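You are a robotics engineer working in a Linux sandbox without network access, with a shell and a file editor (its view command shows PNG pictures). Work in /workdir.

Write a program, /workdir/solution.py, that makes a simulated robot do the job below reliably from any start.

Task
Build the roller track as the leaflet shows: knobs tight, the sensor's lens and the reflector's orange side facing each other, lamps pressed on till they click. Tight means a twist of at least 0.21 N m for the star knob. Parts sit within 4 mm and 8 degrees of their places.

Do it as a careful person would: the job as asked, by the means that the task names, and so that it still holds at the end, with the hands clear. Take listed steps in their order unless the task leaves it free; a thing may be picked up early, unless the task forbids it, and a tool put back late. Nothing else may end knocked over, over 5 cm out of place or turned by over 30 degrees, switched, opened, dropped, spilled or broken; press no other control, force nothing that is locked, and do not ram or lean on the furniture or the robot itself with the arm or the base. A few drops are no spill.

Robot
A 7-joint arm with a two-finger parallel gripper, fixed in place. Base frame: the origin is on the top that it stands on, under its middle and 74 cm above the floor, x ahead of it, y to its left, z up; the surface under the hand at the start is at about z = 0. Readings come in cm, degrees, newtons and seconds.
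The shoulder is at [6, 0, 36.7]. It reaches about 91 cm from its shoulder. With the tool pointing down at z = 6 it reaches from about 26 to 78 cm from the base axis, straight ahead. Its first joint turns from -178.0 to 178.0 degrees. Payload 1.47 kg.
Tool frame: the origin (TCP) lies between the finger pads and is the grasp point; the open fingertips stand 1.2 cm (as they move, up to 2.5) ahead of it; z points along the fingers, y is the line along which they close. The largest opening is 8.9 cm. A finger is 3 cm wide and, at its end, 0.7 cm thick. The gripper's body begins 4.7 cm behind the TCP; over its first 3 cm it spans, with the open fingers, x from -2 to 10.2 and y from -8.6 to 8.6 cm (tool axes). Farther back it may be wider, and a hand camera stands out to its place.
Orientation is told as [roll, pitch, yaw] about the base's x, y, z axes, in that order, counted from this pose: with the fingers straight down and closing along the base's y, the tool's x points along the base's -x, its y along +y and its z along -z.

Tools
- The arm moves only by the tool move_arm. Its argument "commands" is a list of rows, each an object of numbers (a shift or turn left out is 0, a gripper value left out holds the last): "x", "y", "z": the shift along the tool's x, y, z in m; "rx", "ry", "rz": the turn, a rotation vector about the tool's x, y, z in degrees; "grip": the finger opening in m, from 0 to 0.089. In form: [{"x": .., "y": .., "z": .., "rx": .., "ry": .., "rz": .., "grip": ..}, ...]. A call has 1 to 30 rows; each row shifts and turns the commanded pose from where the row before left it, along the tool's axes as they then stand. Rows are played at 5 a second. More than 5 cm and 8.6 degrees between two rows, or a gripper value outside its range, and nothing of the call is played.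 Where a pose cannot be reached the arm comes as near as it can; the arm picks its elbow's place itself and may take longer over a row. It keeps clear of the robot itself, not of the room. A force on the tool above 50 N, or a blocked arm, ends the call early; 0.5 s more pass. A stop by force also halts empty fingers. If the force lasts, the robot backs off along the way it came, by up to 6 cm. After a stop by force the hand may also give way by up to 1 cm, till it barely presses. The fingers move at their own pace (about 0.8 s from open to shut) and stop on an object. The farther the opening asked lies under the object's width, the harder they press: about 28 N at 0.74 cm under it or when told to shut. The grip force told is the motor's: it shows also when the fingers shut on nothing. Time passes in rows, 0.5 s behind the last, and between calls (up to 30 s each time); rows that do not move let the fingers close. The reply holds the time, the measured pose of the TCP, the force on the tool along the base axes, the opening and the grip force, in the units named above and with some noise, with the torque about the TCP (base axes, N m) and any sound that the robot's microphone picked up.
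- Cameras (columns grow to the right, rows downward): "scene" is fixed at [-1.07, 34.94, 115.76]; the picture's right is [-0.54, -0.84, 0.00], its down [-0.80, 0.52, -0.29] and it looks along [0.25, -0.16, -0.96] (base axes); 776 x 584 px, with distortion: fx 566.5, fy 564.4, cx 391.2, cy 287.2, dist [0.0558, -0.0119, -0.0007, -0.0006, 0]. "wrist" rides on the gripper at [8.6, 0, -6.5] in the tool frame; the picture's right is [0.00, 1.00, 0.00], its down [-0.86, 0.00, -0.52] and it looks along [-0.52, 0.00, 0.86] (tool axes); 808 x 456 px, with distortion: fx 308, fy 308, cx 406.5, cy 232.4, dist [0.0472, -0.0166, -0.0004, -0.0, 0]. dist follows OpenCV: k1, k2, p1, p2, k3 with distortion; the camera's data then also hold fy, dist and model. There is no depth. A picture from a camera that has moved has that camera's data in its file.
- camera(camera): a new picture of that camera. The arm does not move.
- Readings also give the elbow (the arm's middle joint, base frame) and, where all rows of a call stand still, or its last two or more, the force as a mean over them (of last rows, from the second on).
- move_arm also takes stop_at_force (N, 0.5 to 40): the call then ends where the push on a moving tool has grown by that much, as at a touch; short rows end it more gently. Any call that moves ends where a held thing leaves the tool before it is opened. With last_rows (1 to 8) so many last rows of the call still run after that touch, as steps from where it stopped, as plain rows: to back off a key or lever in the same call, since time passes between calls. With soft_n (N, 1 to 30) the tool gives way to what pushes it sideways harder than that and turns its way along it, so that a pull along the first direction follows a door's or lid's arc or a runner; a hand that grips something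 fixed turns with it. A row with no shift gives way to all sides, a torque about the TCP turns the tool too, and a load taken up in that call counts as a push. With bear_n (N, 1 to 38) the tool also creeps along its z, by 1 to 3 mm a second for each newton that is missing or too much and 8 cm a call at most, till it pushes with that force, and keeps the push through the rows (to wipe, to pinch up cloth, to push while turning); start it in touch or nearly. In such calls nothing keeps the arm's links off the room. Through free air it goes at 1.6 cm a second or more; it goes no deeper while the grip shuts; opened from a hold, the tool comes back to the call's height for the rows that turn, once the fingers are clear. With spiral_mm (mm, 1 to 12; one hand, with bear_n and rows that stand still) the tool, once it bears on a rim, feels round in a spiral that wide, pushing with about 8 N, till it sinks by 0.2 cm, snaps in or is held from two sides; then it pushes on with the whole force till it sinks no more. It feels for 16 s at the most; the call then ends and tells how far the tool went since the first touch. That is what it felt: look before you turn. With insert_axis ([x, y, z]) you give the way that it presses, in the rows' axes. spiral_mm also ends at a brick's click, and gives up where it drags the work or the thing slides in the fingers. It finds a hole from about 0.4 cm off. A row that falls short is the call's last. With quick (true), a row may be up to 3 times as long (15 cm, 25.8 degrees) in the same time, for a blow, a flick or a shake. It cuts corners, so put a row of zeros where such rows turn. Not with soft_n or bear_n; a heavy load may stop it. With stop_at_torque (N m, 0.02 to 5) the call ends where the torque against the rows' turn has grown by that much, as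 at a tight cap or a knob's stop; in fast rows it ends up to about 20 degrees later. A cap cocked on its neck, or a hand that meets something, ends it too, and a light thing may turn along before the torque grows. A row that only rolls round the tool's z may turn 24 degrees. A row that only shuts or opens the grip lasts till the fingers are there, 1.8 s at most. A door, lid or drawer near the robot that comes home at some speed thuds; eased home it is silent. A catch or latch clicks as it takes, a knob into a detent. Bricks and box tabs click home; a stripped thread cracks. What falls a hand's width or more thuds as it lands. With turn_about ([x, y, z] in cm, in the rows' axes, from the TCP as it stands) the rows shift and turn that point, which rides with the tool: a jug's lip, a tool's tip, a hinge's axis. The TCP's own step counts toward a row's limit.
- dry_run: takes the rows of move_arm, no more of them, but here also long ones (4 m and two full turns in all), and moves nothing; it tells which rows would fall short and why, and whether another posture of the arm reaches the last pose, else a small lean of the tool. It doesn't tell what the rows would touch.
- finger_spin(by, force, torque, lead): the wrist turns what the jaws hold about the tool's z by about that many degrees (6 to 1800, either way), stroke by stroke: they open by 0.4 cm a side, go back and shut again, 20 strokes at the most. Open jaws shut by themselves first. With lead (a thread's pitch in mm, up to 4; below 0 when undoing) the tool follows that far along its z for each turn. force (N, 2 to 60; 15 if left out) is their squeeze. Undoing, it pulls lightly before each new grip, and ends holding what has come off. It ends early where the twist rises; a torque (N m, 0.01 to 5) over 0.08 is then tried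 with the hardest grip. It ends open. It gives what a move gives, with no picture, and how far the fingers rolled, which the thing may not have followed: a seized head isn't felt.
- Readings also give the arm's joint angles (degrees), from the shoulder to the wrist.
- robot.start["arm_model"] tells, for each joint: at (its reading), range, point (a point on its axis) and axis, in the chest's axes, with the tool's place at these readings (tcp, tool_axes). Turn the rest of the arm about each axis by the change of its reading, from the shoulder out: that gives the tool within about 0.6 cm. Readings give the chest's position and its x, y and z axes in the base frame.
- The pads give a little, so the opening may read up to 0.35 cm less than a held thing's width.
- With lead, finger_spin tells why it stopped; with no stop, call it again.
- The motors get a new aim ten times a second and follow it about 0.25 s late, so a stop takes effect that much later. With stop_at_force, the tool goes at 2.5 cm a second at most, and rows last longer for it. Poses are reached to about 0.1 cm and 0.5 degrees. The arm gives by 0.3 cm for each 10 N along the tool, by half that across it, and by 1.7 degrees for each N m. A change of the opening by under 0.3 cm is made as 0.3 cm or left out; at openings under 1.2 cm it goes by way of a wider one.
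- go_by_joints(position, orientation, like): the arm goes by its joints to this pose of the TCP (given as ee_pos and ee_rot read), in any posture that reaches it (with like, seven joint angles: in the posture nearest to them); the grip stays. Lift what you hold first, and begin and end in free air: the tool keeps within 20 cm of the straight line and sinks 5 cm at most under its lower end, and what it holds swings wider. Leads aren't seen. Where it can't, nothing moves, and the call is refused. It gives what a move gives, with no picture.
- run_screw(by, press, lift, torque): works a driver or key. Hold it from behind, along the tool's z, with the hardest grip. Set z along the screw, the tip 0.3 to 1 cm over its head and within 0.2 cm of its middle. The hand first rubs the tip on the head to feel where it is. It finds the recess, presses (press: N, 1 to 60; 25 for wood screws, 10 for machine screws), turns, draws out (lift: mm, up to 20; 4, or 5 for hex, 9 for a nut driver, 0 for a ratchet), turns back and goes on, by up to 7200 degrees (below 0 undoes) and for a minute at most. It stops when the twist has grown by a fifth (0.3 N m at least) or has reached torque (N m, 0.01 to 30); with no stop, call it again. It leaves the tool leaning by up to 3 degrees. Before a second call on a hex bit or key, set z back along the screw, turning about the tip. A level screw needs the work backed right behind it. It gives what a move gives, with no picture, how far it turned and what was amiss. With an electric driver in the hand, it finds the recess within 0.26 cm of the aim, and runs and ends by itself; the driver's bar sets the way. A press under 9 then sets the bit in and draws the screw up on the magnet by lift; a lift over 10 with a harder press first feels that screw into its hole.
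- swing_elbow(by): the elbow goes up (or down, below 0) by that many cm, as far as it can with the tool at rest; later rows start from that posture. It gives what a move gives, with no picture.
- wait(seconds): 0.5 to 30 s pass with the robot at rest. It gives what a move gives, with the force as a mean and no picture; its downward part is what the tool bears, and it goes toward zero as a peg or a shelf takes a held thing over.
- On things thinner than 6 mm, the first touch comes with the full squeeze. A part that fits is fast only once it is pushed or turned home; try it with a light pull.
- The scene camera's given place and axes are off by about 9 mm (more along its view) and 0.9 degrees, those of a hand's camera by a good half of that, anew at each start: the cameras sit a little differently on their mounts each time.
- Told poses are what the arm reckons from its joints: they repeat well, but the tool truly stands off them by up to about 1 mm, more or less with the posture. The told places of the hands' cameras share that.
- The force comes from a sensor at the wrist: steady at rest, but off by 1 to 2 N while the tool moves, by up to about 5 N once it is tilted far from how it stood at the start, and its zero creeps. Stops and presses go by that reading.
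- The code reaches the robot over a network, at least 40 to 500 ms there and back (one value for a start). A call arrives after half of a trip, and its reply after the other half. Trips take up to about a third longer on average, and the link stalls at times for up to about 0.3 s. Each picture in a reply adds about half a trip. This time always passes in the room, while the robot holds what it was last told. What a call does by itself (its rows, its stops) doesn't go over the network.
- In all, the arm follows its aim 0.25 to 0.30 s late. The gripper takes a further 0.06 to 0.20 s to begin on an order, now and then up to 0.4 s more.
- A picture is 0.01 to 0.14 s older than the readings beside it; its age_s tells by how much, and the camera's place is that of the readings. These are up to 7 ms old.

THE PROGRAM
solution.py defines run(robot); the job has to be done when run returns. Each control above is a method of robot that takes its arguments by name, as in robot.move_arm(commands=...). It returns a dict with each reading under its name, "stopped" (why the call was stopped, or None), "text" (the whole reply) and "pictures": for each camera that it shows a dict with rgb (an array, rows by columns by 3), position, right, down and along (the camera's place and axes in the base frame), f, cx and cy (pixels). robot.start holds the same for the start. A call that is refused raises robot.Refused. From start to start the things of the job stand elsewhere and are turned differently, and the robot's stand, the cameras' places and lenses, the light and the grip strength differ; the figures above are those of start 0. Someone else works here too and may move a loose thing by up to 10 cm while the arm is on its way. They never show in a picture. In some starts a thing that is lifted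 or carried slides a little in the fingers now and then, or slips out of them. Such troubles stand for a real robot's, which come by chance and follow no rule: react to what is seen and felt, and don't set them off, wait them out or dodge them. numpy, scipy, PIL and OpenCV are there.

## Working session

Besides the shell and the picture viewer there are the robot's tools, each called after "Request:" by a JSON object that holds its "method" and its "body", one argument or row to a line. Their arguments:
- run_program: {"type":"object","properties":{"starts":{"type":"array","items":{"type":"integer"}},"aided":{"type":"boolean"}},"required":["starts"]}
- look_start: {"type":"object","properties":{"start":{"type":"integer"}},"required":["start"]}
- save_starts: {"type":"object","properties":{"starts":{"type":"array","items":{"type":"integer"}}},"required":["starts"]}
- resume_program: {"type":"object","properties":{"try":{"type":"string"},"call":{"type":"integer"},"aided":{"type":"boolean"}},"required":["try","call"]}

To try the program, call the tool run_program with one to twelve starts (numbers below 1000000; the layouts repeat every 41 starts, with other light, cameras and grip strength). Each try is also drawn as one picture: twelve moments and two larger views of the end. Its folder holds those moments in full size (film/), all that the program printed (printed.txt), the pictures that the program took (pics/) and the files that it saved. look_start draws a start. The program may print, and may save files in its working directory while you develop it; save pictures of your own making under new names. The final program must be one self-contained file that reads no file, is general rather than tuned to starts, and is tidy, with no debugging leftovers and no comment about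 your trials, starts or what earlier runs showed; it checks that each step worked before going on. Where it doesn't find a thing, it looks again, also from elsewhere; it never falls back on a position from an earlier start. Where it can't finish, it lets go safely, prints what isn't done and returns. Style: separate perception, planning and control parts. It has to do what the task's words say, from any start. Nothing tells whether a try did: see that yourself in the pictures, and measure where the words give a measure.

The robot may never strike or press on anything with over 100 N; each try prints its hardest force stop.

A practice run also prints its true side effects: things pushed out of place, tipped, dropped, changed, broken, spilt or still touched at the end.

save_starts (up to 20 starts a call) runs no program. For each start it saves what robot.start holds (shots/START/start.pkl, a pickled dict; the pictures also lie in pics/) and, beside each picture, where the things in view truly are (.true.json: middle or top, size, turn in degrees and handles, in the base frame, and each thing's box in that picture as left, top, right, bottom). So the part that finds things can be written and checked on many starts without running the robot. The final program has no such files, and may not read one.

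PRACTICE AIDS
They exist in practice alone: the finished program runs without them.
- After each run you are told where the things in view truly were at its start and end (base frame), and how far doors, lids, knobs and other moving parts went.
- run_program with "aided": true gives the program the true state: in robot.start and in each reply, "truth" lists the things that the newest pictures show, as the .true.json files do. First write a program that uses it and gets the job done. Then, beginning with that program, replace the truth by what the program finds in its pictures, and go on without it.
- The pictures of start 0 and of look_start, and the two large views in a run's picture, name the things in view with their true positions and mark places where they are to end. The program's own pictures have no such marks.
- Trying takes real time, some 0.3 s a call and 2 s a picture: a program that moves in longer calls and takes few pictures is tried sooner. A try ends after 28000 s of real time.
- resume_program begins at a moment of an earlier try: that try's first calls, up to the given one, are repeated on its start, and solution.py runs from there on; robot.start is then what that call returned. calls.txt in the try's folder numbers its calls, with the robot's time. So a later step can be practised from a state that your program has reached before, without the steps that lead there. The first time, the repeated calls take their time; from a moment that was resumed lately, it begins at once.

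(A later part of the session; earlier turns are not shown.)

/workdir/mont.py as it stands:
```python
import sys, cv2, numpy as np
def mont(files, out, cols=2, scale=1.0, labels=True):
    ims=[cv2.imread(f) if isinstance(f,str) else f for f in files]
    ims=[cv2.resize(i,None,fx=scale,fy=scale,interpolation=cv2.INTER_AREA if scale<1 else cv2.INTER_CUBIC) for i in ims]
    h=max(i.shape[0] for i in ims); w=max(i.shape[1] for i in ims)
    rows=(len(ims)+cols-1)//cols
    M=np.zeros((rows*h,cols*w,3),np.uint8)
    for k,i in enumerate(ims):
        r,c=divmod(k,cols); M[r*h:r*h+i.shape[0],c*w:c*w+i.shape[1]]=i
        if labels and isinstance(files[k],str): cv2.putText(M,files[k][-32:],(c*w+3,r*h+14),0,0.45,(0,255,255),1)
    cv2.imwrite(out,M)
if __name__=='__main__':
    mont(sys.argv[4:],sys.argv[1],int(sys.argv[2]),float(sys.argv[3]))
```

```bash
cd /workdir && cat src/m_job.py
```

```text
# ======================================================================================
# Control: looking, taking, fitting
# ======================================================================================

UNSEEN = union([box((-45, 45), (-70, 70), (0, 14), PLAIN), box((24, 60), (-90, 90), (0, 28), PLAIN), WALL])


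class Worker:
    """Carries out looks and moves, and checks each of them."""

    def __init__(self, robot):
        self.arm = Arm(robot)
        self.scene = self.planner = None
        self.held = self.grip = None
        self.way_out = []
        self.fixed = set()

    def travel(self, goal, obstacles=None):
        """Goes to a posture on a free route, with whatever the hand holds."""
        arm = self.arm
        room = Room(self.scene.obstacles(self.held) if obstacles is None else obstacles)
        load = apply(inverse(self.grip.tool), self.held.kind.points[::3]) if self.held else NO_POINTS
        for _ in range(3):
            corners = room.route(arm.joints, goal, arm.opening, load)
            if corners is None:
                break
            if all(self.hop(joints) for joints in hops(arm.joints, corners)):
                return
        raise Setback('the arm did not get through')

    def hop(self, joints):
        arrived = self.arm.jump(tool_at(joints), joints)
        self.check_hold()
        return arrived

    def check_hold(self):
        if self.held and self.arm.opening < 0.5 * self.grip.width:
            raise Setback(f'the {self.held.kind.name} slipped out of the fingers')

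    def views_from(self, postures_, obstacles=None):
        views = []
        self.arm.grip(WIDE)
        for joints in postures_:
            with contextlib.suppress(Setback):
                self.travel(joints, obstacles)
                views.append(self.arm.look())
        return views

    def survey_views(self, frame, turn=0):
        return self.views_from([posture(tool)[0] for tool in survey_poses(frame, turn)], UNSEEN.at(frame) + PEDESTAL)

    def views_of(self, spot, turn=0):
        room = Room(self.scene.obstacles())
        return self.views_from(viewing_postures(spot, self.arm.seat, room, self.arm.joints, turn))

    def get_bearings(self, start_pictures):
        """Finds the frame, learns how the hand's camera sits, and takes stock of the bench."""
        overhead = View(start_pictures['scene'], Camera())
        overhead.camera.balance([overhead.rgb])
        frame, score = spot_frame([overhead])
        frame = frame if score > 0.2 else flat_pose(35, 0, 0)
        for attempt in range(4):
            views = self.survey_views(frame, 7 * attempt)
            self.arm.camera.balance([view.rgb for view in views])
            rough, (frame, _) = frame, spot_frame(views)
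            if apart(rough, frame)[1] < 15:
                views += self.views_from(calibration_poses(frame), UNSEEN.at(frame) + PEDESTAL)
                frame, score = calibrate(frame, views, self.arm.camera)
                if score > 0.5:
                    self.scene = Scene(frame)
                    self.planner = Planner(self.scene)
                    return self.take_stock(views)
        raise Setback('the frame was not found')

    def take_stock(self, views):
        """Finds the furniture and all loose parts anew; looks closer at those that are in doubt."""
        scene = self.scene
        scene.find_furniture(views)
        scene.search(views, scene.loose())
        for part in scene.loose():
            if part in scene.parts and (part.score < SURE or not part.front_known):
                self.look_again([part], part.middle(), older=views)

    def look_again(self, parts, spot, older=(), turn=0):
        """Looks about a spot from several sides, to find some parts anew and any that are missing."""
        scene, views = self.scene, self.views_of(spot, turn)
        parts = parts + scene.displaced(views)
        scene.search(views + list(older), parts, spot)
        if any(scene.missing(part.kind) for part in parts):
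            scene.search(views + list(older), [], spot, SLOPES)

    def withdraw(self):
        """Leads the hand out of a tight place on the way that was planned for that."""
        way, self.way_out = self.way_out, []
        if way:
            self.arm.follow(way, 0.8, stop_at_force=20 if self.held else 10)

    def approach(self, move):
        """Brings the open fingers about a part, checking by sight on the way; gives the correction to the plan."""
        arm, scene, part = self.arm, self.scene, move.part
        arm.grip(move.pick.opening)
        self.travel(move.pick.empty_joints)
        planned, view = part.pose, arm.look()
        scene.prepare([view])
        part.pose, score = scene.refitted(part, view)
        far, turn = apart(planned @ pose(part.kind.middle), part.pose @ pose(part.kind.middle))
        strays = scene.strays(view, part)
        if not part.trusted and (score < 0.35 or far > 0.6 or turn > 8):
            part.pose, strays = planned, strays + [part]
        for stray in strays:
            stray.doubted = True
        if strays:
            raise Setback(f'the {strays[0].kind.name} is not where it was', strays)
        correction = part.pose @ inverse(planned)
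        way = [correction @ tool for tool in move.pick.empty]
        self.way_out = way[1:]
        if not arm.follow(way[::-1], 0.6, stop_at_force=10):
            self.planner.failures.append(move.pick.tool)
            raise Setback(f'the fingers did not get to the {part.kind.name}', [part])
        return correction

    def grasp(self, move):
        arm, part, grip = self.arm, move.part, move.grip
        correction = self.approach(move)
        arm.grip(0)
        if not grip.width - max(0.2, 0.15 * grip.width) < arm.opening < grip.width + 0.3:
            self.planner.failures.append(move.pick.tool)
            arm.grip(move.pick.opening)
            raise Setback(f'the fingers did not close on the {part.kind.name}', [part])
        self.held, self.grip = part, grip
        return correction

    def take(self, move):
        arm, correction = self.arm, self.grasp(move)
        lifted = arm.follow([correction @ tool for tool in move.pick.loaded[1:]], 0.6, stop_at_force=15)
        self.check_hold()
        if not lifted:
            self.planner.failures.append(move.pick.tool)
            arm.follow([correction @ move.pick.tool], 0.3, stop_at_force=8)
            self.let_go(move.pick.opening)
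            raise Setback(f'the {move.part.kind.name} is caught', [move.part])
        self.way_out = []

    def let_go(self, opening):
        part, self.held = self.held, None
        part.pose, part.doubted, part.trusted = self.arm.tool @ inverse(self.grip.tool), False, False
        self.arm.grip(opening)

    def sight(self):
        """Looks at the part in the fingers and corrects the grip; gives the view."""
        view = self.arm.look()
        tool, score = self.scene.held_pose(self.held, self.grip, view)
        if score > 0.2:
            point = apply(tool @ inverse(self.grip.tool), self.grip.point)
            self.grip = self.grip._replace(tool=tool, point=point)
        return view

    def line_up(self, move):
        """Brings the held part just over its place, correcting by sight; gives the tool's pose for that place."""
        arm, scene, step, views = self.arm, self.scene, move.step, []
        for height in (HOVER - 3, (step.entry if step else 0) + 1.0, None):
            views.append(self.sight())
            place = move.drop.place
            if step:
                held = self.held.kind.shape.at(arm.tool @ inverse(self.grip.tool))
                place = scene.frame_near(step, views[-1:], held) @ inverse(scene.frame) @ place
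            tool = place @ self.grip.tool
            there = arm.follow([shifted(tool, Z * (height or (step.entry if step else 0) + 0.8))], 0.6, stop_at_force=10)
            self.check_hold()
            if not there:
                self.planner.failures.append(move.drop.tool)
                raise Setback(f'the {self.held.kind.name} did not get to its place')
        return tool

    def lower(self, tool):
        """Lowers the held part till it bears; gives how far it then is above its place."""
        self.arm.follow([shifted(tool, -0.5 * Z)], 0.15, stop_at_force=7)
        self.check_hold()
        return self.arm.tool[2, 3] - tool[2, 3]

    def press(self, force, spiral):
        """Presses straight down, feeling for the way in."""
        self.arm.press(force, spiral)
        self.check_hold()

    def fix(self, step, tool):
        """Lays, screws or clicks the held part into its place; tells whether it went in."""
        arm, above = self.arm, self.lower(tool)
        if step.fixing == 'screwed':
            if above > step.entry + 0.3:
                return False
            if any(arm.screw(1080, KNOB_TORQUE, KNOB_LEAD) for _ in range(4)):
                self.fixed.add(step)
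            return True
        if step.fixing == 'clicked':
            self.press(25, 3)
            if re.search('snap|click', arm.reply['text']) or self.holds_fast():
                self.fixed.add(step)
            return step in self.fixed
        if above > 0.3:
            self.press(10, 4)
        return arm.tool[2, 3] - tool[2, 3] < 0.3

    def holds_fast(self):
        """Whether the held part stays put under a light pull."""
        arm, start = self.arm, self.arm.tool
        arm.follow([shifted(start, 1.2 * Z)], 0.1, stop_at_force=7 + max(arm.force[2], 0))
        return arm.tool[2, 3] - start[2, 3] < 1.0

    def deliver(self, move):
        """Carries the held part to the bench or into the track, lets go and checks by sight."""
        arm, step = self.arm, move.step
        self.travel(move.drop.loaded_joints)
        for _ in range(3):
            self.way_out = move.drop.loaded[-1:]
            tool = self.line_up(move)
            if self.fix(step, tool) if step else self.lower(tool) < 0.6:
                return self.leave(move)
            self.way_out = [shifted(arm.aim, Z * (move.drop.loaded[-1][2, 3] - arm.aim[2, 3]))]
            self.withdraw()
            self.check_hold()
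        self.planner.failures.append(move.drop.tool)
        raise Setback(f'the {move.part.kind.name} does not go in')

    def leave(self, move):
        arm, scene, part, step = self.arm, self.scene, move.part, move.step
        self.let_go(move.drop.opening)
        self.way_out = [arm.aim @ inverse(move.drop.tool) @ tool for tool in move.drop.empty[1:]]
        self.withdraw()
        part.pose, view = move.drop.place, arm.look()
        scene.prepare([view])
        part.pose, score = scene.refitted(part, view)
        if score < 0.3 or (step and not self.is_done(step, part)):
            raise Setback(f'the {part.kind.name} does not sit as it should', [part])
        part.score, part.step, part.clear = max(score, SURE), step, True

    def is_done(self, step, part):
        return sits(step, part.pose, self.scene.frame) and (step.fixing == 'laid' or step in self.fixed)

    def set_down(self):
        """Gets rid of the held part: on the bare bench if it can be, else gently where the hand is."""
        part = self.held
        move = self.planner.set_down(part, self.grip)
        if move:
            with contextlib.suppress(Setback):
                return self.deliver(move)
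        if self.held:
            start = self.arm.aim
            self.arm.follow([shifted(start, -start[2, 3] * Z)], 0.3, stop_at_force=7)
            self.let_go(self.grip.width + 1.5)
            self.way_out = [shifted(self.arm.aim, HOVER * Z)]
        self.withdraw()
        raise Setback(f'the {part.kind.name} was left where the hand was', [part])


# ======================================================================================
# The job
# ======================================================================================

class Job:
    """Works through the leaflet; after a setback it looks again and goes on from what it sees."""

    def __init__(self, robot):
        self.worker = Worker(robot)
        self.start_pictures = robot.start['pictures']
        self.surveys = 0

    def open_steps(self):
        return [step for step in STEPS if not (self.worker.scene and self.worker.scene.fitted(step))]

    def survey(self):
        worker, self.surveys = self.worker, self.surveys + 1
        views = worker.survey_views(worker.scene.frame, (9, -6, 4, -10)[self.surveys % 4])
        worker.take_stock(views)
        worker.scene.search(views, [], None, SLOPES)

    def advance(self, step):
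        """Makes one move toward a step."""
        worker, scene, planner = self.worker, self.worker.scene, self.worker.planner
        for part in scene.loose(step.kind):
            far, turn = misfit(step, part.pose, scene.frame)
            if worker.is_done(step, part):
                part.step = step
                return
            move = step.fixing != 'laid' and far < step.entry + 0.3 and turn < 8 and planner.regrip(part, step)
            if move:
                worker.grasp(move)
                worker.fix(step, worker.arm.aim)
                return worker.leave(move._replace(drop=move.drop._replace(place=scene.frame @ step.place)))
        move = planner.clearing_move() or planner.next_move(step)
        if move is None:
            return self.survey()
        if not move.part.front_known:
            move.part.front_known = True
            return worker.look_again([move.part], move.part.middle(), turn=40)
        worker.take(move)
        worker.deliver(move)

    def recover(self, setback):
        worker, doubtful = self.worker, setback.doubtful
        spot = doubtful[0].middle() if doubtful else None
        if worker.held and worker.arm.opening < 0.5 * worker.grip.width:
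            doubtful, spot = [worker.held], worker.arm.tool[:3, 3] * (1, 1, 0) + 2 * Z
            worker.let_go(worker.grip.width + 1.5)
            worker.scene.parts.remove(doubtful[0])
        worker.withdraw()
        if worker.held:
            worker.set_down()
        if doubtful:
            worker.look_again(doubtful, spot)
            if any(worker.scene.missing(part.kind) for part in doubtful):
                self.survey()

    def attempt(self, action, *arguments):
        """Runs an action, and recovers from it and from the recovery if need be."""
        for _ in range(4):
            try:
                return action(*arguments)
            except Setback as setback:
                print(f'Looking again: {setback}.')
                action, arguments = self.recover, (setback,)

    def build(self):
        self.worker.get_bearings(self.start_pictures)
        if any(map(self.worker.scene.missing, KINDS)):
            self.survey()
        tries = collections.Counter()
        while self.open_steps() and self.surveys < 8:
            step = self.open_steps()[0]
            tries[step] += 1
            if tries[step] > 20:
                break
            self.attempt(self.advance, step)
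            if not self.open_steps():
                self.attempt(self.worker.look_again, [], apply(self.worker.scene.frame, (0, 0, 6)))

    def finish(self):
        """Leaves the hand empty and clear of the work, and tells what is not done."""
        worker = self.worker
        with contextlib.suppress(Setback):
            worker.withdraw()
            if worker.held:
                worker.set_down()
        if worker.scene:
            with contextlib.suppress(Setback):
                worker.travel(calibration_poses(shifted(worker.scene.frame, 8 * Z))[1])
        left = self.open_steps()
        print('Not done: ' + ', '.join(step.name for step in left) + '.' if left else 'The roller track is built.')


def run(robot):
    job = Job(robot)
    try:
        job.build()
    except (Setback, robot.Refused) as trouble:
        print(f'Stopped: {trouble}.')
    job.finish()
```

```bash
cd /workdir && cat src/f_scene.py dev.py; ls runs; ls v
```

```text
# ======================================================================================
# Perception: what is known to be where
# ======================================================================================

RESTING = stiffness_of((1, 1, 0.06), (1, 1, 10))


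class Part:
    def __init__(self, kind, place, score):
        self.kind, self.pose, self.score = kind, place, score
        self.step = None
        self.front_known = kind.mark is None
        self.doubted = self.trusted = self.clear = False

    def solid(self):
        return self.kind.shape.at(self.pose)

    def middle(self):
        return apply(self.pose, self.kind.middle)


def facing(kind, place, views):
    """The pose turned about the stem so that the mark is where the views show it, and whether they leave no doubt."""
    front = (kind.paints == kind.mark) & (kind.normals[:, 0] > 0.9)
    options = [place @ turned(2, turn) for turn in range(0, 360, 90 if kind is SENSOR else 180)]
    votes = np.zeros(len(options))
    for (i, option), view in itertools.product(enumerate(options), views):
        points = apply(option, kind.points[front])
        weight, like = view.testimony(points, kind.mark)
        votes[i] += np.mean(weight * ramp(unit(view.eye - points) @ option[:3, 0], 0.1, 0.5) * (like - 0.35))
    second, first = np.sort(votes)[-2:]
    return options[votes.argmax()], first - second > 0.15


def misfit(step, place, frame):
    """How far (cm, degrees) a part's pose is from its place in the track."""
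    kind, goal = step.kind, frame @ step.place
    far = np.linalg.norm(apply(place, kind.middle) - apply(goal, kind.middle))
    if kind.round:
        turn = angle_between(place[:3, 2], goal[:3, 2])
        return far, min(turn, 180 - turn) if kind.bar else turn
    return far, min(apart(place, goal @ turned(2, turn))[1] for turn in ((0, 180) if kind is END_STOP else (0,)))


def sits(step, place, frame):
    far, turn = misfit(step, place, frame)
    return far < 0.35 and turn < 6


class Scene:
    """The frame, the furniture and the parts, as the pictures have shown them."""

    def __init__(self, frame):
        self.frame = frame
        self.backdrop = self.furniture = FRAME.at(frame) + PEDESTAL
        self.rack = None
        self.parts = []

    def solid(self, *without):
        return union([self.furniture] + [part.solid() for part in self.parts if part not in without])

    def obstacles(self, *without):
        return self.solid(*without) + WALL.at(self.frame)

    def loose(self, kind=None):
        return [part for part in self.parts if part.step is None and kind in (None, part.kind)]

    def fitted(self, step):
        return next((part for part in self.parts if part.step is step), None)

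    def missing(self, kind):
        return kind.count - sum(part.kind is kind for part in self.parts)

    def prepare(self, views, *without):
        fitted = [part.solid() for part in self.parts if part.step and part not in without]
        for view in views:
            view.learn_backdrop(union([self.backdrop] + fitted))

    def find_furniture(self, views):
        self.backdrop = union([FRAME.at(self.frame), PEDESTAL, LEAFLET.at(find_leaflet(self.frame, views))])
        self.prepare(views)
        plot = Plot(self.frame, *(BENCH - 2))
        wood = plot.evidence(views, WOOD, 1.0)
        laden = ndimage.grey_closing(np.maximum(wood, plot.evidence(views, ORANGE, 1.8)), 9)
        self.rack = find_holder(RACK, 18, 9.45, laden, plot, views, self.backdrop)
        wood *= RACK.at(self.rack).distance(plot.points(0.5)) > 2
        board = find_holder(BOARD, 15, 5.5, wood, plot, views, self.backdrop)
        self.furniture = union([self.backdrop, RACK.at(self.rack), BOARD.at(board)])

    def search(self, views, forgotten, spot=None, slopes=(0,)):
        """Drops some parts, then looks for all that are missing: about a spot, or on the whole bench."""
        self.parts = [part for part in self.parts if part not in forgotten]
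        self.prepare(views)
        plot = Plot(self.frame, *(BENCH - 2)) if spot is None else Plot(pose(spot * (1, 1, 0)), 30, 30)
        for kind in KINDS:
            if self.missing(kind):
                hints = [part.pose for part in forgotten if part.kind is kind] + rack_places(kind, self.rack)
                hints += [self.frame @ step.place for step in STEPS if step.kind is kind]
                for place, score in find_parts(kind, self.missing(kind), plot, views, self.solid(), hints, slopes):
                    part = self.made_out(Part(kind, place, score), views)
                    part.trusted = any(old.kind is kind and np.linalg.norm(old.middle() - part.middle()) < 0.4
                                       for old in forgotten if old.doubted)
                    self.parts.append(part)

    def displaced(self, views):
        """The fitted parts that the views do not show in their places."""
        found = []
        for part in self.parts:
            good = [view for view in views if part.step and self.exposure(part, view) > 0.4]
            if len(good) > 1:
                self.prepare(good, part)
                place, score = judged(part.kind, part.pose, good, self.solid(part), loose(part.kind, part.pose), (4, 3, 2))
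                if score < 0.2 or not sits(part.step, place, self.frame):
                    found.append(part)
        return found

    def made_out(self, part, views):
        """Settles which way a newly found part faces."""
        if part.kind.mark is not None:
            place, part.front_known = facing(part.kind, part.pose, views)
            part.pose, part.score = judged(part.kind, place, nearest_views(views, part.middle(), 5), self.solid(part),
                                           RESTING, (3, 2, 2))
        return part

    def exposure(self, part, view):
        """The share of a part's near side that a view can show."""
        points = apply(part.pose, part.kind.points)
        points = points[((view.eye - points) * (part.kind.normals @ part.pose[:3, :3].T)).sum(1) > 0][::2]
        depth = (self.solid(part) + view.fingers()).cast(view.eye, unit(points - view.eye))[0]
        return np.mean(view.shows(view.project(points)) & (depth > np.linalg.norm(points - view.eye, axis=1) - 0.3))

    def refitted(self, part, view):
        """A resting part's pose and score by one close view."""
        fits = [judged(part.kind, part.pose, [view], self.solid(part), RESTING, reaches)
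                for reaches in ((4, 3, 2, 2), (12, 8, 5, 3, 2, 2))]
        return fits[0] if fits[0][1] > fits[1][1] - 0.05 else fits[1]

    def strays(self, view, target):
        """The loose parts about a target that a view does not show where they were."""
        near = [part for part in self.loose() if part is not target and not part.trusted
                and part.solid().distance(target.middle()[None], 20)[0] < 16 and self.exposure(part, view) > 0.6]
        return [part for part in near if self.refitted(part, view)[1] < 0.2]

    def held_pose(self, part, grip, view):
        """Where a view shows the part in the fingers: the tool's pose in the part's axes, and a score."""
        start = view.tool @ inverse(grip.tool)
        stiffness = stiffness_of((0.6, 0.04, 0.4), (0.7, 8, 0.7), view.tool[:3, :3])
        fits = [fit(part.kind.shape, start, [view], self.solid(part), stiffness, reaches, 4.0, grip.point)
                for reaches in ((5, 3, 2, 2), (28, 18, 12, 8, 5, 3, 2, 2))]
        place, score = fits[0] if fits[0][1] > fits[1][1] - 0.05 else fits[1]
        return inverse(place) @ view.tool, score

    def frame_near(self, step, views, held):
        """The frame's pose as close views have it about a step's place; this takes out the arm's own error."""
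        others = union([part.solid() for part in self.parts if part.step] + [held])
        place, score = fit(FRAME, self.frame, views, others, stiffness_of((0.15, 0.15, 0.05), (0.1, 0.1, 0.15)),
                           (5, 3, 2, 2), 4.0, step.place[:3, 3])
        return place if score > 0.2 else self.frame
"""dev helpers: from dev import * gives all of src"""
import glob as _g, pickle, json, sys, os, time
for _f in sorted(_g.glob('/workdir/src/*.py')):
    exec(compile(open(_f).read(),_f,'exec'),globals())
from mont import mont
np.set_printoptions(precision=2,suppress=True,linewidth=170)
def loadpic(f):
    c=json.load(open(f.replace('.png','.json')));c['rgb']=cv2.imread(f)[:,:,::-1];return c
def draw(view,solids,im=None,s=1,gain=1.6,blockers=None,col=(0,255,0),sp=2.0):
    if im is None:
        im=cv2.convertScaleAbs(np.ascontiguousarray(view.rgb[:,:,::-1]),alpha=gain); im=cv2.resize(im,None,fx=s,fy=s,interpolation=cv2.INTER_CUBIC)
    for so in solids:
        c=Contour(so,view,blockers,sp)
        for u in c.pixels:
            x,y=int(round((u[0]+.5)*s-.5)),int(round((u[1]+.5)*s-.5))
            im[max(y,0):y+1+(s>1),max(x,0):x+1+(s>1)]=col
    return im
def cropat(view,im,P,s,r):
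    u=view.project(np.array(P,float))*s;M=np.array([[1,0,r-round(u[0])],[0,1,r-round(u[1])]],float)
    return cv2.warpAffine(im,M,(2*r,2*r))
def loadsurvey(f):
    s=pickle.load(open(f,'rb'));cam=Camera();views=[]
    for v in s['views']:
        p=dict(v['pic']);p['rgb']=cv2.imdecode(np.frombuffer(p['rgb'],np.uint8),1)
        w=View(p,cam,opening=v['opening']);w.tool=w.told@inverse(s['seat']);w.tag=v['tag'];views.append(w)
    cam.balance([w.rgb for w in views]);return cam,views
def ortho(views,F,z=0,xr=(-50,50),yr=(-75,75),res=.2):
    xs=np.arange(xr[1],xr[0],-res);ys=np.arange(yr[1],yr[0],-res)
    P=apply(F,np.stack(np.meshgrid(xs,ys,[z],indexing='ij'),-1)[:,:,0]);acc=np.zeros(P.shape);best=np.full(P.shape[:2],1e9)
    for v in views:
        u=v.project(P);d=np.linalg.norm(P-v.eye,axis=-1);ok=v.shows(u)&((u[...,1]<290)|(abs(u[...,0]-404)<110));d[~ok]=1e9
        m=d<best;acc[m]=sample(v.image(),u)[m];best=np.minimum(best,d)
    return np.ascontiguousarray(np.clip(acc[:,:,::-1]*140,0,255).astype(np.uint8))
NS=(1,3,4,5,6,8,9,12,19,22,26,28)
def survey(n):
    cam,views=loadsurvey(f'runs/018_start{n}/survey.pkl');F,cam.mount,sl=pickle.load(open('v/cal.pkl','rb'))[n];cam.calibrated=True
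    for v,s in zip(views,sl): v.slack=s;v.update()
    return F,views
def truths(n):
    out={}
    for f in _g.glob(f'/workdir/shots/{n}/pics/*.true.json'):
        for t in json.load(open(f))['things']: out[(t['name'],tuple(t['centre']))]=t
    return list(out.values())
KN={k.name:k for k in KINDS}
def loadstate(run,call=None,tag='*'):
    fs=sorted(_g.glob(f'/workdir/runs/{run}/state/*_{tag}.pkl'));f=[x for x in fs if call is None or int(os.path.basename(x)[:4])<=call][-1]
    d=pickle.load(open(f,'rb'));sc=None
    if 'frame' in d:
        sc=Scene(d['frame']);sc.furniture=Solid(*d['furniture']);sc.backdrop=Solid(*d['backdrop']);sc.rack=d['rack']
        for a,P,s,st in d['parts']:
            p=Part(KN[a],P,s);p.step=None if st is None else STEPS[st];p.front_known=True;sc.parts.append(p)
        d['held']=None if d['held'] is None else sc.parts[d['held']];d['grip']=d['grip'] and Grip(*d['grip'])
    return d,sc
def loadviews(run,c0,c1):
    """views taken at calls c0..c1"""
    fs=sorted(_g.glob(f'/workdir/runs/{run}/state/*_look.pkl'));out=[];cam=Camera();cam.calibrated=True
    last=pickle.load(open(fs[-1],'rb'));cam.mount=last['mount'];cam.grey=last['grey']
    for i,f in enumerate(fs):
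        if c0<=int(os.path.basename(f)[:4])<=c1:
            d=pickle.load(open(f,'rb'));v=View(loadpic(f'/workdir/runs/{run}/pics/{i+2:03d}_wrist.png'),cam,d['view']['tool'],d['view']['opening']);v.told=d['view']['told'];v.update();v.call=d['call'];v.truth=d['truth'];out.append(v)
    return out
002_start1
004_start0
005_start0
006_start0
007_start0
008_start12
008_start19
008_start22
008_start4
008_start5
008_start6
009_start0
010_start0
011_start0
012_start0
013_start0
014_start0
015_start0
016_start0
017_start0
018_start1
018_start12
018_start19
018_start22
018_start26
018_start28
018_start3
018_start4
018_start5
018_start6
018_start8
018_start9
019_start0
020_start0
020_start1
020_start3
020_start8
a.png
all.sh
b.png
c.png
cal.pkl
cal.py
d.png
det.py
det1.pkl
det12.pkl
det19.pkl
det22.pkl
det26.pkl
det28.pkl
det3.pkl
det4.pkl
det5.pkl
det6.pkl
det8.pkl
det9.pkl
fr.py
frames.pkl
m.png
miss.py
o1
o2
ov.png
ov.py
ped.py
plan.py
ref.py
refl.py
rt.py
rt1.pkl
rt8.pkl
rt9.pkl
show.png
show.py
st1.pkl
st12.pkl
st22.pkl
st26.pkl
st28.pkl
st4.pkl
st5.pkl
st6.pkl
t.py
why.py
```

```bash
cd /workdir && cat src/d_vision.py src/e_finding.py
```

```text
# ======================================================================================
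# Perception: pictures, colours and the fitting of shapes to edges
# ======================================================================================

# Paint: hue (degrees), its tolerance, least and greatest saturation.
COLOURS = {BLUE: (221, 16, 0.30, 2), CYAN: (202, 10, 0.40, 2), YELLOW: (45, 9, 0.56, 2),
           ORANGE: (22, 9, 0.66, 2), RED: (1, 12, 0.48, 2), GREEN: (133, 20, 0.24, 2), WOOD: (32, 9, 0.26, 0.66)}


def ramp(value, zero, one):
    return np.clip((value - zero) / (one - zero), 0, 1)


def sample(image, pixels):
    """Values of an image at pixel positions given in an array of any shape."""
    flat = pixels.reshape(-1, 2).astype(np.float32)
    rows = -(-len(flat) // 1024)
    grid = np.resize(flat, (rows, 1024, 2))
    values = cv2.remap(image, grid, None, cv2.INTER_LINEAR, borderMode=cv2.BORDER_REPLICATE)
    return values.reshape(rows * 1024, -1)[:len(flat)].reshape(pixels.shape[:-1] + image.shape[2:])


class Camera:
    """What is learnt about a camera: how it truly sits, and how the grey table looks in it."""

    def __init__(self):
        self.mount = np.eye(4)
        self.grey = None
        self.calibrated = False

    def balance(self, pictures):
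        pixels = np.concatenate([cv2.blur(rgb, (5, 5))[::4, ::4].reshape(-1, 3) for rgb in pictures]) + 1.0
        pixels = pixels[pixels.mean(1) > 0.6 * np.median(pixels)]
        tint = np.log(pixels / pixels.mean(1, keepdims=True))
        centre = np.zeros(3)
        for reach in (0.25, 0.12, 0.06, 0.04):
            close = np.linalg.norm(tint - centre, axis=1) < reach
            centre = np.median(tint[close], axis=0)
        self.grey = np.median(pixels[close], axis=0)


class View:
    """One picture, with the pose that it was taken from."""

    def __init__(self, picture, camera, tool=None, opening=None):
        self.rgb, self.camera, self.tool, self.opening = np.ascontiguousarray(picture['rgb']), camera, tool, opening
        axes = Rotation.from_matrix(np.array([picture['right'], picture['down'], picture['along']]).T)
        self.told = pose(picture['position'], axes.as_matrix())
        self.slack = np.zeros(6)
        self.focal = np.array([picture['f'], picture.get('fy', picture['f'])])
        self.middle = np.array([picture['cx'], picture['cy']])
        self.bend = np.array(picture.get('dist', np.zeros(5)), float)
        self.size = np.array(self.rgb.shape[1::-1])
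        self.maps, self.telling = {}, {}
        self.depth = self.behind = None
        self.update()

    def update(self):
        self.pose = nudged(self.told @ self.camera.mount, self.slack)
        self.eye = self.pose[:3, 3]

    def project(self, points):
        local = (points - self.eye) @ self.pose[:3, :3]
        depth = np.maximum(local[..., 2], 1e-3)
        x, y = local[..., 0] / depth, local[..., 1] / depth
        square = np.minimum(x * x + y * y, 2.8)
        k1, k2, p1, p2, k3 = self.bend
        scale = 1 + square * (k1 + square * (k2 + square * k3))
        skew = np.where(square < 2.8, 1.0, 0.0)
        return self.middle + self.focal * np.stack([x * scale + skew * (2 * p1 * x * y + p2 * (square + 2 * x * x)),
                                                    y * scale + skew * (2 * p2 * x * y + p1 * (square + 2 * y * y))], -1)

    def rays(self, pixels):
        matrix = np.array([[self.focal[0], 0, self.middle[0]], [0, self.focal[1], self.middle[1]], [0, 0, 1]])
        flat = cv2.undistortPoints(np.array(pixels, float).reshape(-1, 1, 2), matrix, self.bend).reshape(-1, 2)
        return unit(np.c_[flat, np.ones(len(flat))]) @ self.pose[:3, :3].T

    def shows(self, pixels, border=3):
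        """Whether pixels lie in the picture; before calibration, the fingers' corner is left out."""
        inside = ((pixels > border) & (pixels < self.size - 1 - border)).all(-1)
        if self.tool is not None and not self.camera.calibrated:
            inside &= (pixels[..., 1] < 0.55 * self.size[1]) | (np.abs(pixels[..., 0] / self.size[0] - 0.5) < 0.07)
        return inside

    def fingers(self, grow=0.12):
        if self.tool is None or not self.camera.calibrated:
            return FRAME[:0]
        return finger_shapes(self.opening, grow).at(nudged(self.tool, np.r_[self.slack[:3], 0, 0, 0]))

    def image(self):
        """The picture, slightly smoothed, in units of the table's grey."""
        if 'image' not in self.maps:
            self.maps['image'] = cv2.GaussianBlur((self.rgb / self.camera.grey).astype(np.float32), (0, 0), 0.7)
        return self.maps['image']

    def likeness(self, paint):
        """For each pixel, how well its colour goes with a paint, from 0 to 1."""
        if 'hsv' not in self.maps:
            self.maps['hsv'] = cv2.cvtColor(self.image(), cv2.COLOR_RGB2HSV)
        if paint not in self.maps:
            hue, saturation, value = cv2.split(self.maps['hsv'])
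            saturation = saturation * value / (value + 0.04)
            if paint in COLOURS:
                middle, spread, low, high = COLOURS[paint]
                like = (ramp(np.abs(wrapped(hue - middle)), spread + 3, spread - 3)
                        * ramp(saturation, low - 0.07, low + 0.07) * ramp(saturation, high + 0.07, high - 0.07)
                        * ramp(value, 0.08, 0.18))
            elif paint == BLACK:
                like = ramp(value, 0.62, 0.38) * ramp(saturation * value, 0.17, 0.09)
            elif paint == WHITE:
                like = ramp(saturation, 0.36, 0.2) * ramp(value, 0.3, 0.5)
            elif paint == PAPER:
                red, _, blue = cv2.split(cv2.blur(self.image(), (3, 3)))
                warmth = (red - blue) / (value + 0.05)
                like = ramp(warmth, 0.005, 0.04) * ramp(warmth, 0.22, 0.15)
            elif paint == BRIGHT:
                usual = cv2.medianBlur(np.clip(value * 100, 1, 255).astype(np.uint8), int(4000 / self.eye[2]) | 1) / 100
                like = ramp(value / np.maximum(usual, 0.95 * np.median(value)), 1.08, 1.25) * ramp(saturation, 0.3, 0.18)
            elif paint == SHINY:
                size = 0.3 * self.focal[0] / self.eye[2]
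                change = np.hypot(*np.gradient(cv2.GaussianBlur(np.log(value + 0.1), (0, 0), size / 2))) * size
                like = ramp(cv2.GaussianBlur(change, (0, 0), size), 0.04, 0.14) * ramp(saturation * value, 0.25, 0.12)
            else:
                like = np.ones_like(value)
            self.maps[paint] = like.astype(np.float32)
        return self.maps[paint]

    def learn_backdrop(self, known):
        """Notes how far the known things are, and their paints, at every third pixel."""
        columns, rows = np.meshgrid(*(np.arange(1, size, 3) for size in self.size))
        solid = known + self.fingers(0.2)
        depth, piece, _ = solid.cast(self.eye, self.rays(np.stack([columns, rows], -1)))
        self.depth = ndimage.minimum_filter(depth.reshape(rows.shape), 2)
        self.behind = np.where(piece < 0, PLAIN, solid.paint[piece]).reshape(rows.shape)
        self.telling = {}

    def reaches(self, points):
        """Whether points are in the picture and in front of the backdrop; their pixels and backdrop cells."""
        pixels = self.project(points)
        column, row = np.moveaxis(np.clip(pixels // 3, 0, np.array(self.depth.shape[::-1]) - 1).astype(int), -1, 0)
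        ahead = np.linalg.norm(points - self.eye, axis=-1) < self.depth[row, column] + 0.6
        return self.shows(pixels) & ahead, pixels, (row, column)

    def testimony(self, points, paint):
        """How much the view has to say on whether points bear a paint, and what it says."""
        if paint not in self.telling:
            alike = [PAPER, paint] + ([METAL, BLACK] if paint in (BRIGHT, SHINY) else [])
            self.telling[paint] = ~ndimage.maximum_filter(np.isin(self.behind, alike), 3)
        seen, pixels, cells = self.reaches(points)
        return seen & self.telling[paint][cells], sample(self.likeness(paint), pixels)


class Contour:
    """The edges of a solid that a view should show, and where the picture has them."""

    def __init__(self, solid, view, others=None, gap=4.0, fingers=None):
        self.view = view
        scale = np.linalg.norm(solid.centre - view.eye, axis=1).mean() / view.focal[0]
        points, tangents = solid.outline(view.eye, gap * scale)
        keep = view.shows(view.project(points))
        points, tangents = points[keep], tangents[keep]
        rays = unit(points - view.eye)
        depth = np.linalg.norm(points - view.eye, axis=1)
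        across = np.cross(rays, tangents)
        fingers = view.fingers() if fingers is None else fingers
        scene = union([solid, fingers] + ([] if others is None else [others]))
        keep = (solid.cast(view.eye, rays)[0] > depth - 0.06) & (np.linalg.norm(across, axis=1) > 0.25)
        keep &= scene[len(solid):].cast(view.eye, rays)[0] > depth - 0.5
        points, tangents, rays, depth, across = (a[keep] for a in (points, tangents, rays, depth, unit(across)))
        sides = []
        for sign in (-1, 1):
            beside = unit(rays + sign * across * 1.6 / view.focal[0])
            far, piece, normal = scene.cast(view.eye, beside)
            hit = view.eye + beside * np.minimum(far, 1e3)[:, None]
            sides.append((piece, normal, hit, np.where(piece < 0, PLAIN, scene.paint[piece])))
        (piece_a, normal_a, hit_a, paint_a), (piece_b, normal_b, hit_b, paint_b) = sides
        own = np.stack([(piece >= 0) & (piece < len(solid)) for piece in (piece_a, piece_b)], 1)
        on_finger = np.stack([(piece >= len(solid)) & (piece < len(solid) + len(fingers))
                              for piece in (piece_a, piece_b)], 1).any(1)
        crease = ((normal_a * normal_b).sum(1) < 0.8) | (np.abs(((hit_a - hit_b) * normal_a).sum(1)) > 0.25)
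        border = (paint_a != paint_b) | ~own.all(1)
        keep = own.any(1) & (border | crease) & ~(on_finger & (paint_a == paint_b))
        self.points, self.border, self.own = points[keep], border[keep], own[keep]
        self.paints = np.stack([paint_a, paint_b], 1)[keep]
        self.pixels = view.project(self.points)
        self.along = unit(view.project(self.points + 0.01 * tangents[keep]) - self.pixels)
        self.normal = self.along[:, ::-1] * (1, -1)
        toward = view.project(self.points + 0.01 * across[keep]) - self.pixels
        self.normal *= np.sign((self.normal * toward).sum(1))[:, None]
        self.slope = np.stack([((view.project(self.points + 0.01 * axis) - self.pixels) * self.normal).sum(1) * 100
                               for axis in np.eye(3)], 1)

    def search(self, reach):
        """Offsets (pixels, along the normals) of the best edges within reach, and their quality."""
        if not len(self.points):
            return np.zeros(0), np.zeros(0)
        steps = np.arange(-np.ceil(reach) - 3, np.ceil(reach) + 4)
        line = self.pixels[:, None] + steps[:, None] * self.normal[:, None]
        colour = np.mean([sample(self.view.image(), line + aside * self.along[:, None])
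                          for aside in (-1.5, 0, 1.5)], 0)
        change = colour[:, 2:] - colour[:, :-2]
        light = change.mean(2, keepdims=True)
        size = np.sqrt(light[..., 0] ** 2 + 1.5 * ((change - light) ** 2).sum(2))
        before, here, after = size[:, 1:-3], size[:, 2:-2], size[:, 3:-1]
        strength = here / (colour[:, 3:-3].mean(2) + 0.15)
        quality = np.where((here >= before) & (here > after), ramp(strength, 0.04, 0.2) + 0.3 * np.minimum(strength, 1), 0)
        for paint in np.unique(self.paints):
            if paint < METAL:
                rows = (self.paints == paint).any(1)
                like = sample(self.view.likeness(paint), line[rows])
                for side, seen in enumerate((like[:, 1:-5], like[:, 5:-1])):
                    expected = (self.paints[rows, side] == paint)[:, None]
                    mine = self.own[rows, side][:, None]
                    quality[rows] *= np.where(expected, np.where(mine, 0.1 + 0.9 * seen, 0.6 + 0.4 * seen),
                                              1 - (0.4 if paint in (PAPER, BLACK, WHITE) else 0.75) * seen)
        best = (quality * np.exp(-(steps[3:-3] / reach) ** 2)).argmax(1)
        pick = np.arange(len(best)), best
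        fine = 0.5 * (before[pick] - after[pick]) / (before[pick] - 2 * here[pick] + after[pick] - 1e-6)
        return steps[3:-3][best] + np.clip(fine, -0.5, 0.5), np.minimum(quality[pick], 1)

    def rows(self, origin):
        """How the edges move along their normals when the solid is nudged about origin."""
        return np.c_[self.slope, np.cross(self.points - origin, self.slope)]


def robust_step(rows, offsets, weights, scale, stiffness, pull):
    """The step that best explains the offsets, held to pull by the stiffness matrix."""
    step = np.zeros(rows.shape[1])
    for widen in (2.0, 1.3, 1.0, 1.0):
        weight = weights / (1 + ((offsets - rows @ step) / (scale * widen)) ** 2) ** 2 / (4 * scale) ** 2
        normal = rows.T @ (rows * weight[:, None]) + stiffness
        step = np.linalg.solve(normal, rows.T @ (weight * offsets) + stiffness @ pull)
    return step, normal


def stiffness_of(shift, turn, axes=np.eye(3)):
    """Stiffness that lets a pose stray by about shift (cm) and turn (degrees) along the axes."""
    matrix = np.zeros((6, 6))
    matrix[:3, :3] = axes / (np.ones(3) * shift) ** 2 @ axes.T
    matrix[3:, 3:] = axes / np.radians(np.ones(3) * turn) ** 2 @ axes.T
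    return matrix


def fit(shape, start, views, others, stiffness, reaches=(10, 6, 4, 2.5, 2), gap=4.0, pivot=None, anchor=None):
    """Moves a shape from start onto its edges; gives the pose and the share of its border found."""
    middle = pose(shape.centre.mean(0) if pivot is None else pivot)
    here, anchor = start @ middle, (start if anchor is None else anchor) @ middle
    shape = shape.at(inverse(middle))
    found = 0.0
    for reach in reaches:
        contours = [Contour(shape.at(here), view, others, gap) for view in views]
        rows = np.concatenate([contour.rows(here[:3, 3]) for contour in contours])
        if len(rows) < 8:
            return start, 0.0
        border = np.concatenate([contour.border for contour in contours])
        offsets, quality = map(np.concatenate, zip(*(contour.search(reach) for contour in contours)))
        step, _ = robust_step(rows, offsets, quality * np.where(border, 1, 0.4), max(0.6, reach / 3), stiffness,
                              difference(here, anchor))
        here = nudged(here, step)
        found = (border * ramp(quality, 0.05, 0.4) * ramp(np.abs(offsets - rows @ step), 1.8, 0.8)).sum() / (border.sum() + 4)
    return here @ inverse(middle), found


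def calibrate(frame, views, camera, reaches=(22, 16, 11, 8, 5, 4, 3, 2, 2)):
    """Finds the frame's pose and the camera's true seat together, from views of the frame."""
    count = len(views)
    stiffness = np.zeros((12 + 6 * count,) * 2)
< truncated lines 270-290 >
...), stiffness, pull)
        frame, camera.mount = nudged(frame, step[:6]), nudged(camera.mount, step[6:12])
        camera.calibrated = camera.calibrated or reach < 5
        for i, view in enumerate(views):
            view.slack = view.slack + step[12 + 6 * i:18 + 6 * i]
            view.update()
    return frame, (weights * (np.abs(offsets - rows @ step) < 1)).sum() / (weights.sum() + 1e-6)


# ======================================================================================
# Perception: finding the frame, the holders and the parts
# ======================================================================================

CELL = 0.5
SURE, DOUBTFUL = 0.6, 0.3
SLOPES = (0, -9, 9, -20, 20)


class Plot:
    """A level grid on which the evidence of several views is gathered."""

    def __init__(self, centre, half_x, half_y):
        self.centre = centre
        self.cells = np.stack(np.meshgrid(np.arange(-half_x, half_x, CELL), np.arange(-half_y, half_y, CELL), [0.0],
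                                          indexing='ij'), -1)[:, :, 0]

    def points(self, height):
        return apply(self.centre, self.cells + height * Z)

    def evidence(self, views, paint, height):
        """For each cell, the share of the views that show the paint there at this height."""
        points, seen, shown = self.points(height), 0.3, 0.0
        for view in views:
            weight, like = view.testimony(points, paint)
            seen, shown = seen + weight, shown + weight * like
        return shown / seen

    def best_matches(self, evidence, template, size, count, apart_by):
        """Flat poses where a template, a function of |x| and |y|, agrees best with the evidence."""
        steps = np.arange(-size, size + CELL / 2, CELL)
        offsets = np.stack(np.meshgrid(steps, steps, indexing='ij'), -1)
        yaws = np.arange(0, 180, 3.0)
        scores = []
        for yaw in yaws:
            kernel = template(*np.abs(np.moveaxis(offsets @ spin(2, yaw)[:2, :2], -1, 0))).astype(np.float32)
            scores.append(cv2.filter2D(evidence.astype(np.float32), -1, kernel / kernel[kernel > 0].sum(),
                                       borderType=cv2.BORDER_CONSTANT))
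        best, turn, matches = np.max(scores, 0), np.argmax(scores, 0), []
        for _ in range(count):
            cell = np.unravel_index(best.argmax(), best.shape)
            place = flat_pose(*self.cells[cell][:2], yaws[turn[cell]])
            matches.append((best[cell], self.centre @ place))
            best[(np.abs(apply(inverse(place), self.cells)[..., :2]) < apart_by).all(-1)] = -np.inf
        return matches


def spot_frame(views):
    """Roughly where the frame's two blue bars are, its x pointing away from the robot, and how sure that is."""
    plot = Plot(pose((30, 0, 0)), 55, 75)
    points, seen, blue = plot.points(5.5), 0.3, 0.0
    for view in views:
        pixels = view.project(points)
        seen, blue = seen + view.shows(pixels), blue + view.shows(pixels) * sample(view.likeness(BLUE), pixels)
    score, frame = plot.best_matches(np.sqrt(blue / seen), lambda x, y: np.where(
        (np.abs(x - 9.6) < 1.8) & (y < 20.5), 1, -0.4 * ((np.abs(x - 9.6) < 5) & (y < 24))), 28, 1, 1)[0]
    return (frame if frame[:3, 0] @ frame[:3, 3] > 0 else frame @ turned(2, 180)), score


def bar_template(half_x, half_y, rim=1.0):
    return lambda x, y: np.where((x < half_x) & (y < half_y), 1, -0.6 * ((x < half_x + rim) & (y < half_y + rim)))


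def nearest_views(views, point, count):
    """The views that show a point best."""
    def merit(view):
        hidden = view.depth is not None and not view.reaches(point)[0]
        return np.linalg.norm(point - view.eye) * (2.0 if hidden else 1)
    return sorted((view for view in views if view.shows(view.project(point), 10)), key=merit)[:count]


FLAT = stiffness_of((3, 3, 0.02), (0.05, 0.05, 15))


def find_leaflet(frame, views):
    """The leaflet stands beyond the lamp's side: it is where the warm paper ends at its borders."""
    border = [(y, z) for y in (-1, 1) for z in np.linspace(-0.9, 0.9, 12)]
    border = np.array(border + [(y, z) for z, y in border])
    sheet = pose(LEAFLET.centre[0], LEAFLET.axes[0])
    places = np.array([frame @ flat_pose(x, y, yaw)
                       for x in range(13, 31) for y in range(-12, 13) for yaw in range(-24, 25, 3)])
    views, score = nearest_views(views[::-1], apply(frame, (29, 0, 13)), 6), 0.0
    for sign in (1, -1):
        probes = apply(sheet, np.c_[np.zeros(len(border)), border * (LEAFLET.half[0, 1:] - 0.9 * sign)])
        points = places[:, None, :3, 3] + probes @ np.swapaxes(places[:, :3, :3], 1, 2)
        for view in views:
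            pixels = view.project(points)
            score = score + sign * ((sample(view.likeness(PAPER), pixels) - 0.5) * view.shows(pixels)).sum(1)
    return fit(LEAFLET[:1], places[np.argmax(score)], views, FRAME.at(frame), FLAT, (8, 5, 3), gap=8.0)[0]


def find_holder(shape, half_x, half_y, wood, plot, views, others):
    """The pose of the rack or the board, from the evidence of wood; what stands on its plate tells the way round."""
    place = plot.best_matches(wood, bar_template(half_x, half_y, 2.5), half_x + 8, 1, 1)[0][1]
    views = nearest_views(views, place[:3, 3], 4)
    place = max((fit(shape, place @ turned(2, turn), views, others, FLAT, (12, 8, 5, 3, 2), gap=6.0) for turn in (0, 180)),
                key=lambda found: found[1])[0]
    ways = [fit(shape, place @ turned(2, turn), views, others, FLAT, (4, 3, 2), gap=6.0)[0] for turn in (0, 180)]
    return max(ways, key=lambda way: fit(shape[1:], way, views, others, FLAT / 0.1 ** 2, (3, 2), gap=3.0)[1])


def agreement(kind, places, views):
    """For each pose of a part: how much its paints speak for it, and the share of them that is seen."""
    gain, total = np.zeros(len(places)), np.full(len(places), 1e-6)
    turns = np.swapaxes(places[:, :3, :3], 1, 2)
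    for paint in np.unique(kind.paints):
        cue = {WHITE: BRIGHT, METAL: SHINY}.get(paint, paint)
        if cue in kind.cues or (cue < METAL and not kind.bar):
            points = places[:, None, :3, 3] + kind.points[kind.paints == paint] @ turns
            normals = kind.normals[kind.paints == paint] @ turns
            for view in views:
                weight, like = view.testimony(points, cue)
                if cue == BRIGHT:
                    like = np.where(normals[..., 2] > 0.7, 0.3 + 1.2 * like, 0.6 * view.testimony(points, WHITE)[1])
                weight = weight * np.maximum((normals * unit(view.eye - points)).sum(-1), 0)
                gain += (weight * (like - 0.45)).sum(1)
                total += weight.sum(1)
    return gain, gain / total + 0.45


def clues(kind, plot, views, known):
    """Spots where the paints suggest a part of this kind, as flat poses, the likeliest first."""
    heights = kind.bar[2] if kind.bar else (1.4, 2.8) if kind.round else (1.0, 2.4, 6.4, 7.6)
    ranked = []
    for cue in kind.cues:
        found, kept = [], []
        for height in heights:
            free = known.distance(plot.points(height), 1.0)
            evidence = plot.evidence(views, cue, height) * (free > 0.4)
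            if kind.bar:
                matches = plot.best_matches(evidence - (free < -0.05), bar_template(*kind.bar[:2], 0.6), kind.bar[1] + 1.5,
                                            kind.count + 8, (2.5, 1.3 * kind.bar[1]))
            else:
                spots = ndimage.gaussian_filter(evidence, 1.8) - 0.8 * ndimage.gaussian_filter(evidence, 5)
                peaks = np.argwhere((spots == ndimage.maximum_filter(spots, 5)) & (spots > 0.05))
                matches = [(2 * spots[i, j], plot.centre @ pose(plot.cells[i, j])) for i, j in peaks]
            found += [(strength, shifted(place, height * Z)) for strength, place in matches if strength > 0.12]
        for _, place in sorted(found, key=lambda clue: -clue[0])[:60]:
            if all(apart(place, other)[0] > 1.8 for other in kept):
                kept.append(place)
        ranked += enumerate(kept)
    return [place for _, place in sorted(ranked, key=lambda clue: clue[0])]


def guesses(kind, clue, known, slopes):
    """Poses in which a part may rest at a clue; each group holds the shifts of one rest and turn."""
    spot = clue[:3, 3]
    below = spot[2] + 0.5 - known.cast(spot + 0.5 * Z, -Z[None])[0][0]
    steps = np.arange(-1.2, 1.3, 0.6)
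    shifts = [(x, y, 0) for x in steps for y in ([0] if kind.bar else steps)]
    for rest, slope in itertools.product(kind.rests, slopes):
        middle = apply(rest, kind.middle)
        leaning = pose(middle, spin(0, slope)) @ shifted(rest, -middle)
        leaning = shifted(leaning, -kind.foot(leaning) * Z)
        if kind.bar:
            turns, hub = (0,) if kind.round else (0, 180), np.zeros(3)
            floors = {0.0, max(0.0, spot[2] - apply(leaning, kind.middle)[2])}
        else:
            turns = (0,) if kind.round and abs(leaning[2, 2]) > 0.99 else range(0, 360, 20)
            floors, hub = {0.0, round(max(below, 0.0), 1)}, apply(leaning, kind.middle if kind.round else 6.4 * Z) * (1, 1, 0)
        for floor, turn in itertools.product(floors, turns):
            base = pose(spot * (1, 1, 0) + floor * Z, clue[:3, :3] @ spin(2, turn))
            yield [base @ shifted(leaning, shift - hub) for shift in shifts]


def upright_about_axis(kind, place):
    """The like pose of a round part whose x points up as far as it can."""
    if not kind.round or abs(place[2, 2]) > 0.95:
        return place
    return place @ turned(2, heading(place[2, :2]))


def loose(kind, place):
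    return stiffness_of(1.5, (20, 20, 0.1 if kind.round else 20), place[:3, :3])


def judged(kind, place, views, known, stiffness, reaches=(6, 4, 3, 2, 2)):
    """A part's pose fitted to the views, and how well they bear it out (0 to 1)."""
    place, edges = fit(kind.shape, place, views, known, stiffness, reaches, 4.0 if kind.bar else 2.5, kind.middle)
    paints = agreement(kind, place[None], views)[1][0]
    sunk = max(-kind.foot(place), (kind.depths - known.distance(apply(place, kind.core), 2.0)).max())
    return place, edges * ramp(paints, 0.15, 0.6) * ramp(sunk, 1.1, 0.5)


def settled(kind, place, score, views, known):
    """The level pose in place of a fitted one, if the views bear that out as well."""
    ups = [rest[2, :3] for rest in kind.rests]
    if kind.round and abs(place[2, 2]) < 0.7:
        ups = [unit(place[2, :3] * (1, 1, 0))]
    up = place[:3, :3] @ min(ups, key=lambda own: angle_between(own, place[2, :3]))
    middle = apply(place, kind.middle)
    level = pose(middle, aligning(up, Z) @ place[:3, :3]) @ pose(-kind.middle)
    floors = np.array([0.0, RAIL_PLATE, RACK_FLOOR, RACK_AXLE - 1.25, BOARD_TOP])
    lift = min(floors - kind.foot(level), key=lambda rise: abs(rise) - 0.1 * (rise == -kind.foot(level)))
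    if angle_between(up, Z) < 12 and abs(lift) < 0.35:
        level, level_score = judged(kind, shifted(level, lift * Z), views, known, FLAT, (3, 2, 2))
        if level_score > score - 0.05:
            return upright_about_axis(kind, level), level_score
    return upright_about_axis(kind, place), score


def slid_to_its_ends(kind, place, views, known):
    """A long part's pose, shifted lengthwise to where its ends are seen best."""
    axis, shifts = place[:3, kind.size.argmax()], np.arange(-3.6, 3.7, 0.2)
    merit = -0.02 * np.abs(shifts)
    for view in views:
        contour = Contour(kind.shape.at(place), view, known, 2.0)
        weight = contour.border * np.abs(unit(contour.slope) @ axis) ** 2
        for i, shift in enumerate(shifts):
            contour.pixels = view.project(contour.points + shift * axis)
            offsets, quality = contour.search(2)
            merit[i] += (weight * quality * ramp(np.abs(offsets), 2.0, 0.7)).sum()
    return shifted(place, shifts[merit.argmax()] * axis)


def recognise(kind, clue, views, known, slopes=(0,)):
    """The best pose of a part at a clue, and its score."""
    views = nearest_views(views, clue[:3, 3], 5)
    groups = np.array(list(guesses(kind, clue, known, slopes)))
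    gains, shares = (a.reshape(groups.shape[:2]) for a in agreement(kind, groups.reshape(-1, 4, 4), views))
    tried, fits = [], []
    for i in np.argsort(-gains.max(1)):
        best = gains[i].argmax()
        place = groups[i, best]
        fresh = all(apart(place, other)[1] > (5 if kind.bar else 35) or abs(place[2, 3] - other[2, 3]) > 1 for other in tried)
        if shares[i, best] > 0.25 and len(tried) < 4 and fresh:
            tried.append(place)
            fits.append(judged(kind, place, views, known, loose(kind, place)))
    place, score = max(fits, key=lambda found: found[1], default=(None, 0.0))
    if kind.bar and score > 0.1:
        slid = slid_to_its_ends(kind, place, views, known)
        place, score = max((place, score), judged(kind, slid, views, known, loose(kind, slid), (3, 2, 2)),
                           key=lambda found: found[1])
    return settled(kind, place, score, views, known) if score > 0.2 else (place, score)


def confirm(kind, hint, views, known):
    """The pose of a part that is expected at a hint, and its score."""
    views = nearest_views(views, apply(hint, kind.middle), 5)
    if not views or agreement(kind, hint[None], views)[1][0] < 0.25:
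        return hint, 0.0
    place, score = judged(kind, hint, views, known, loose(kind, hint), (5, 3, 2, 2))
    return settled(kind, place, score, views, known) if score > 0.2 else (place, score)


def is_free(kind, place, known):
    return np.mean(known.distance(apply(place, kind.points), 0.5) < 0.1) < 0.25


def find_parts(kind, wanted, plot, views, known, hints=(), slopes=(0,)):
    """Up to so many poses of parts of a kind that the views show beside the known things, with their scores."""
    sure, unsure = [], []

    def attempts():
        for hint in hints:
            if is_free(kind, hint, known):
                yield confirm(kind, hint, views, known)
        for clue in clues(kind, plot, views, known)[:2 * wanted + 14]:
            if known.distance(clue[None, :3, 3])[0] > 0:
                yield recognise(kind, clue, views, known, slopes)

    for place, score in attempts():
        if score > SURE:
            sure.append((place, score))
            known = known + kind.shape.at(place)
        elif score > DOUBTFUL:
            unsure.append((place, score))
        if len(sure) == wanted:
            break
    for place, score in sorted(unsure, key=lambda found: -found[1]):
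        if len(sure) < wanted and is_free(kind, place, known):
            sure.append((place, score))
            known = known + kind.shape.at(place)
    return sure


def rack_places(kind, rack):
    """Where the rack can hold parts of a kind."""
    if kind is END_STOP:
        return [rack @ pose((RACK_STOP, 0, RACK_FLOOR + 3.5))]
    return [rack @ pose((x, 0, RACK_AXLE), LYING) for x in RACK_SLOTS if kind in (STEEL_ROLLER, BRAKE_ROLLER)]
```

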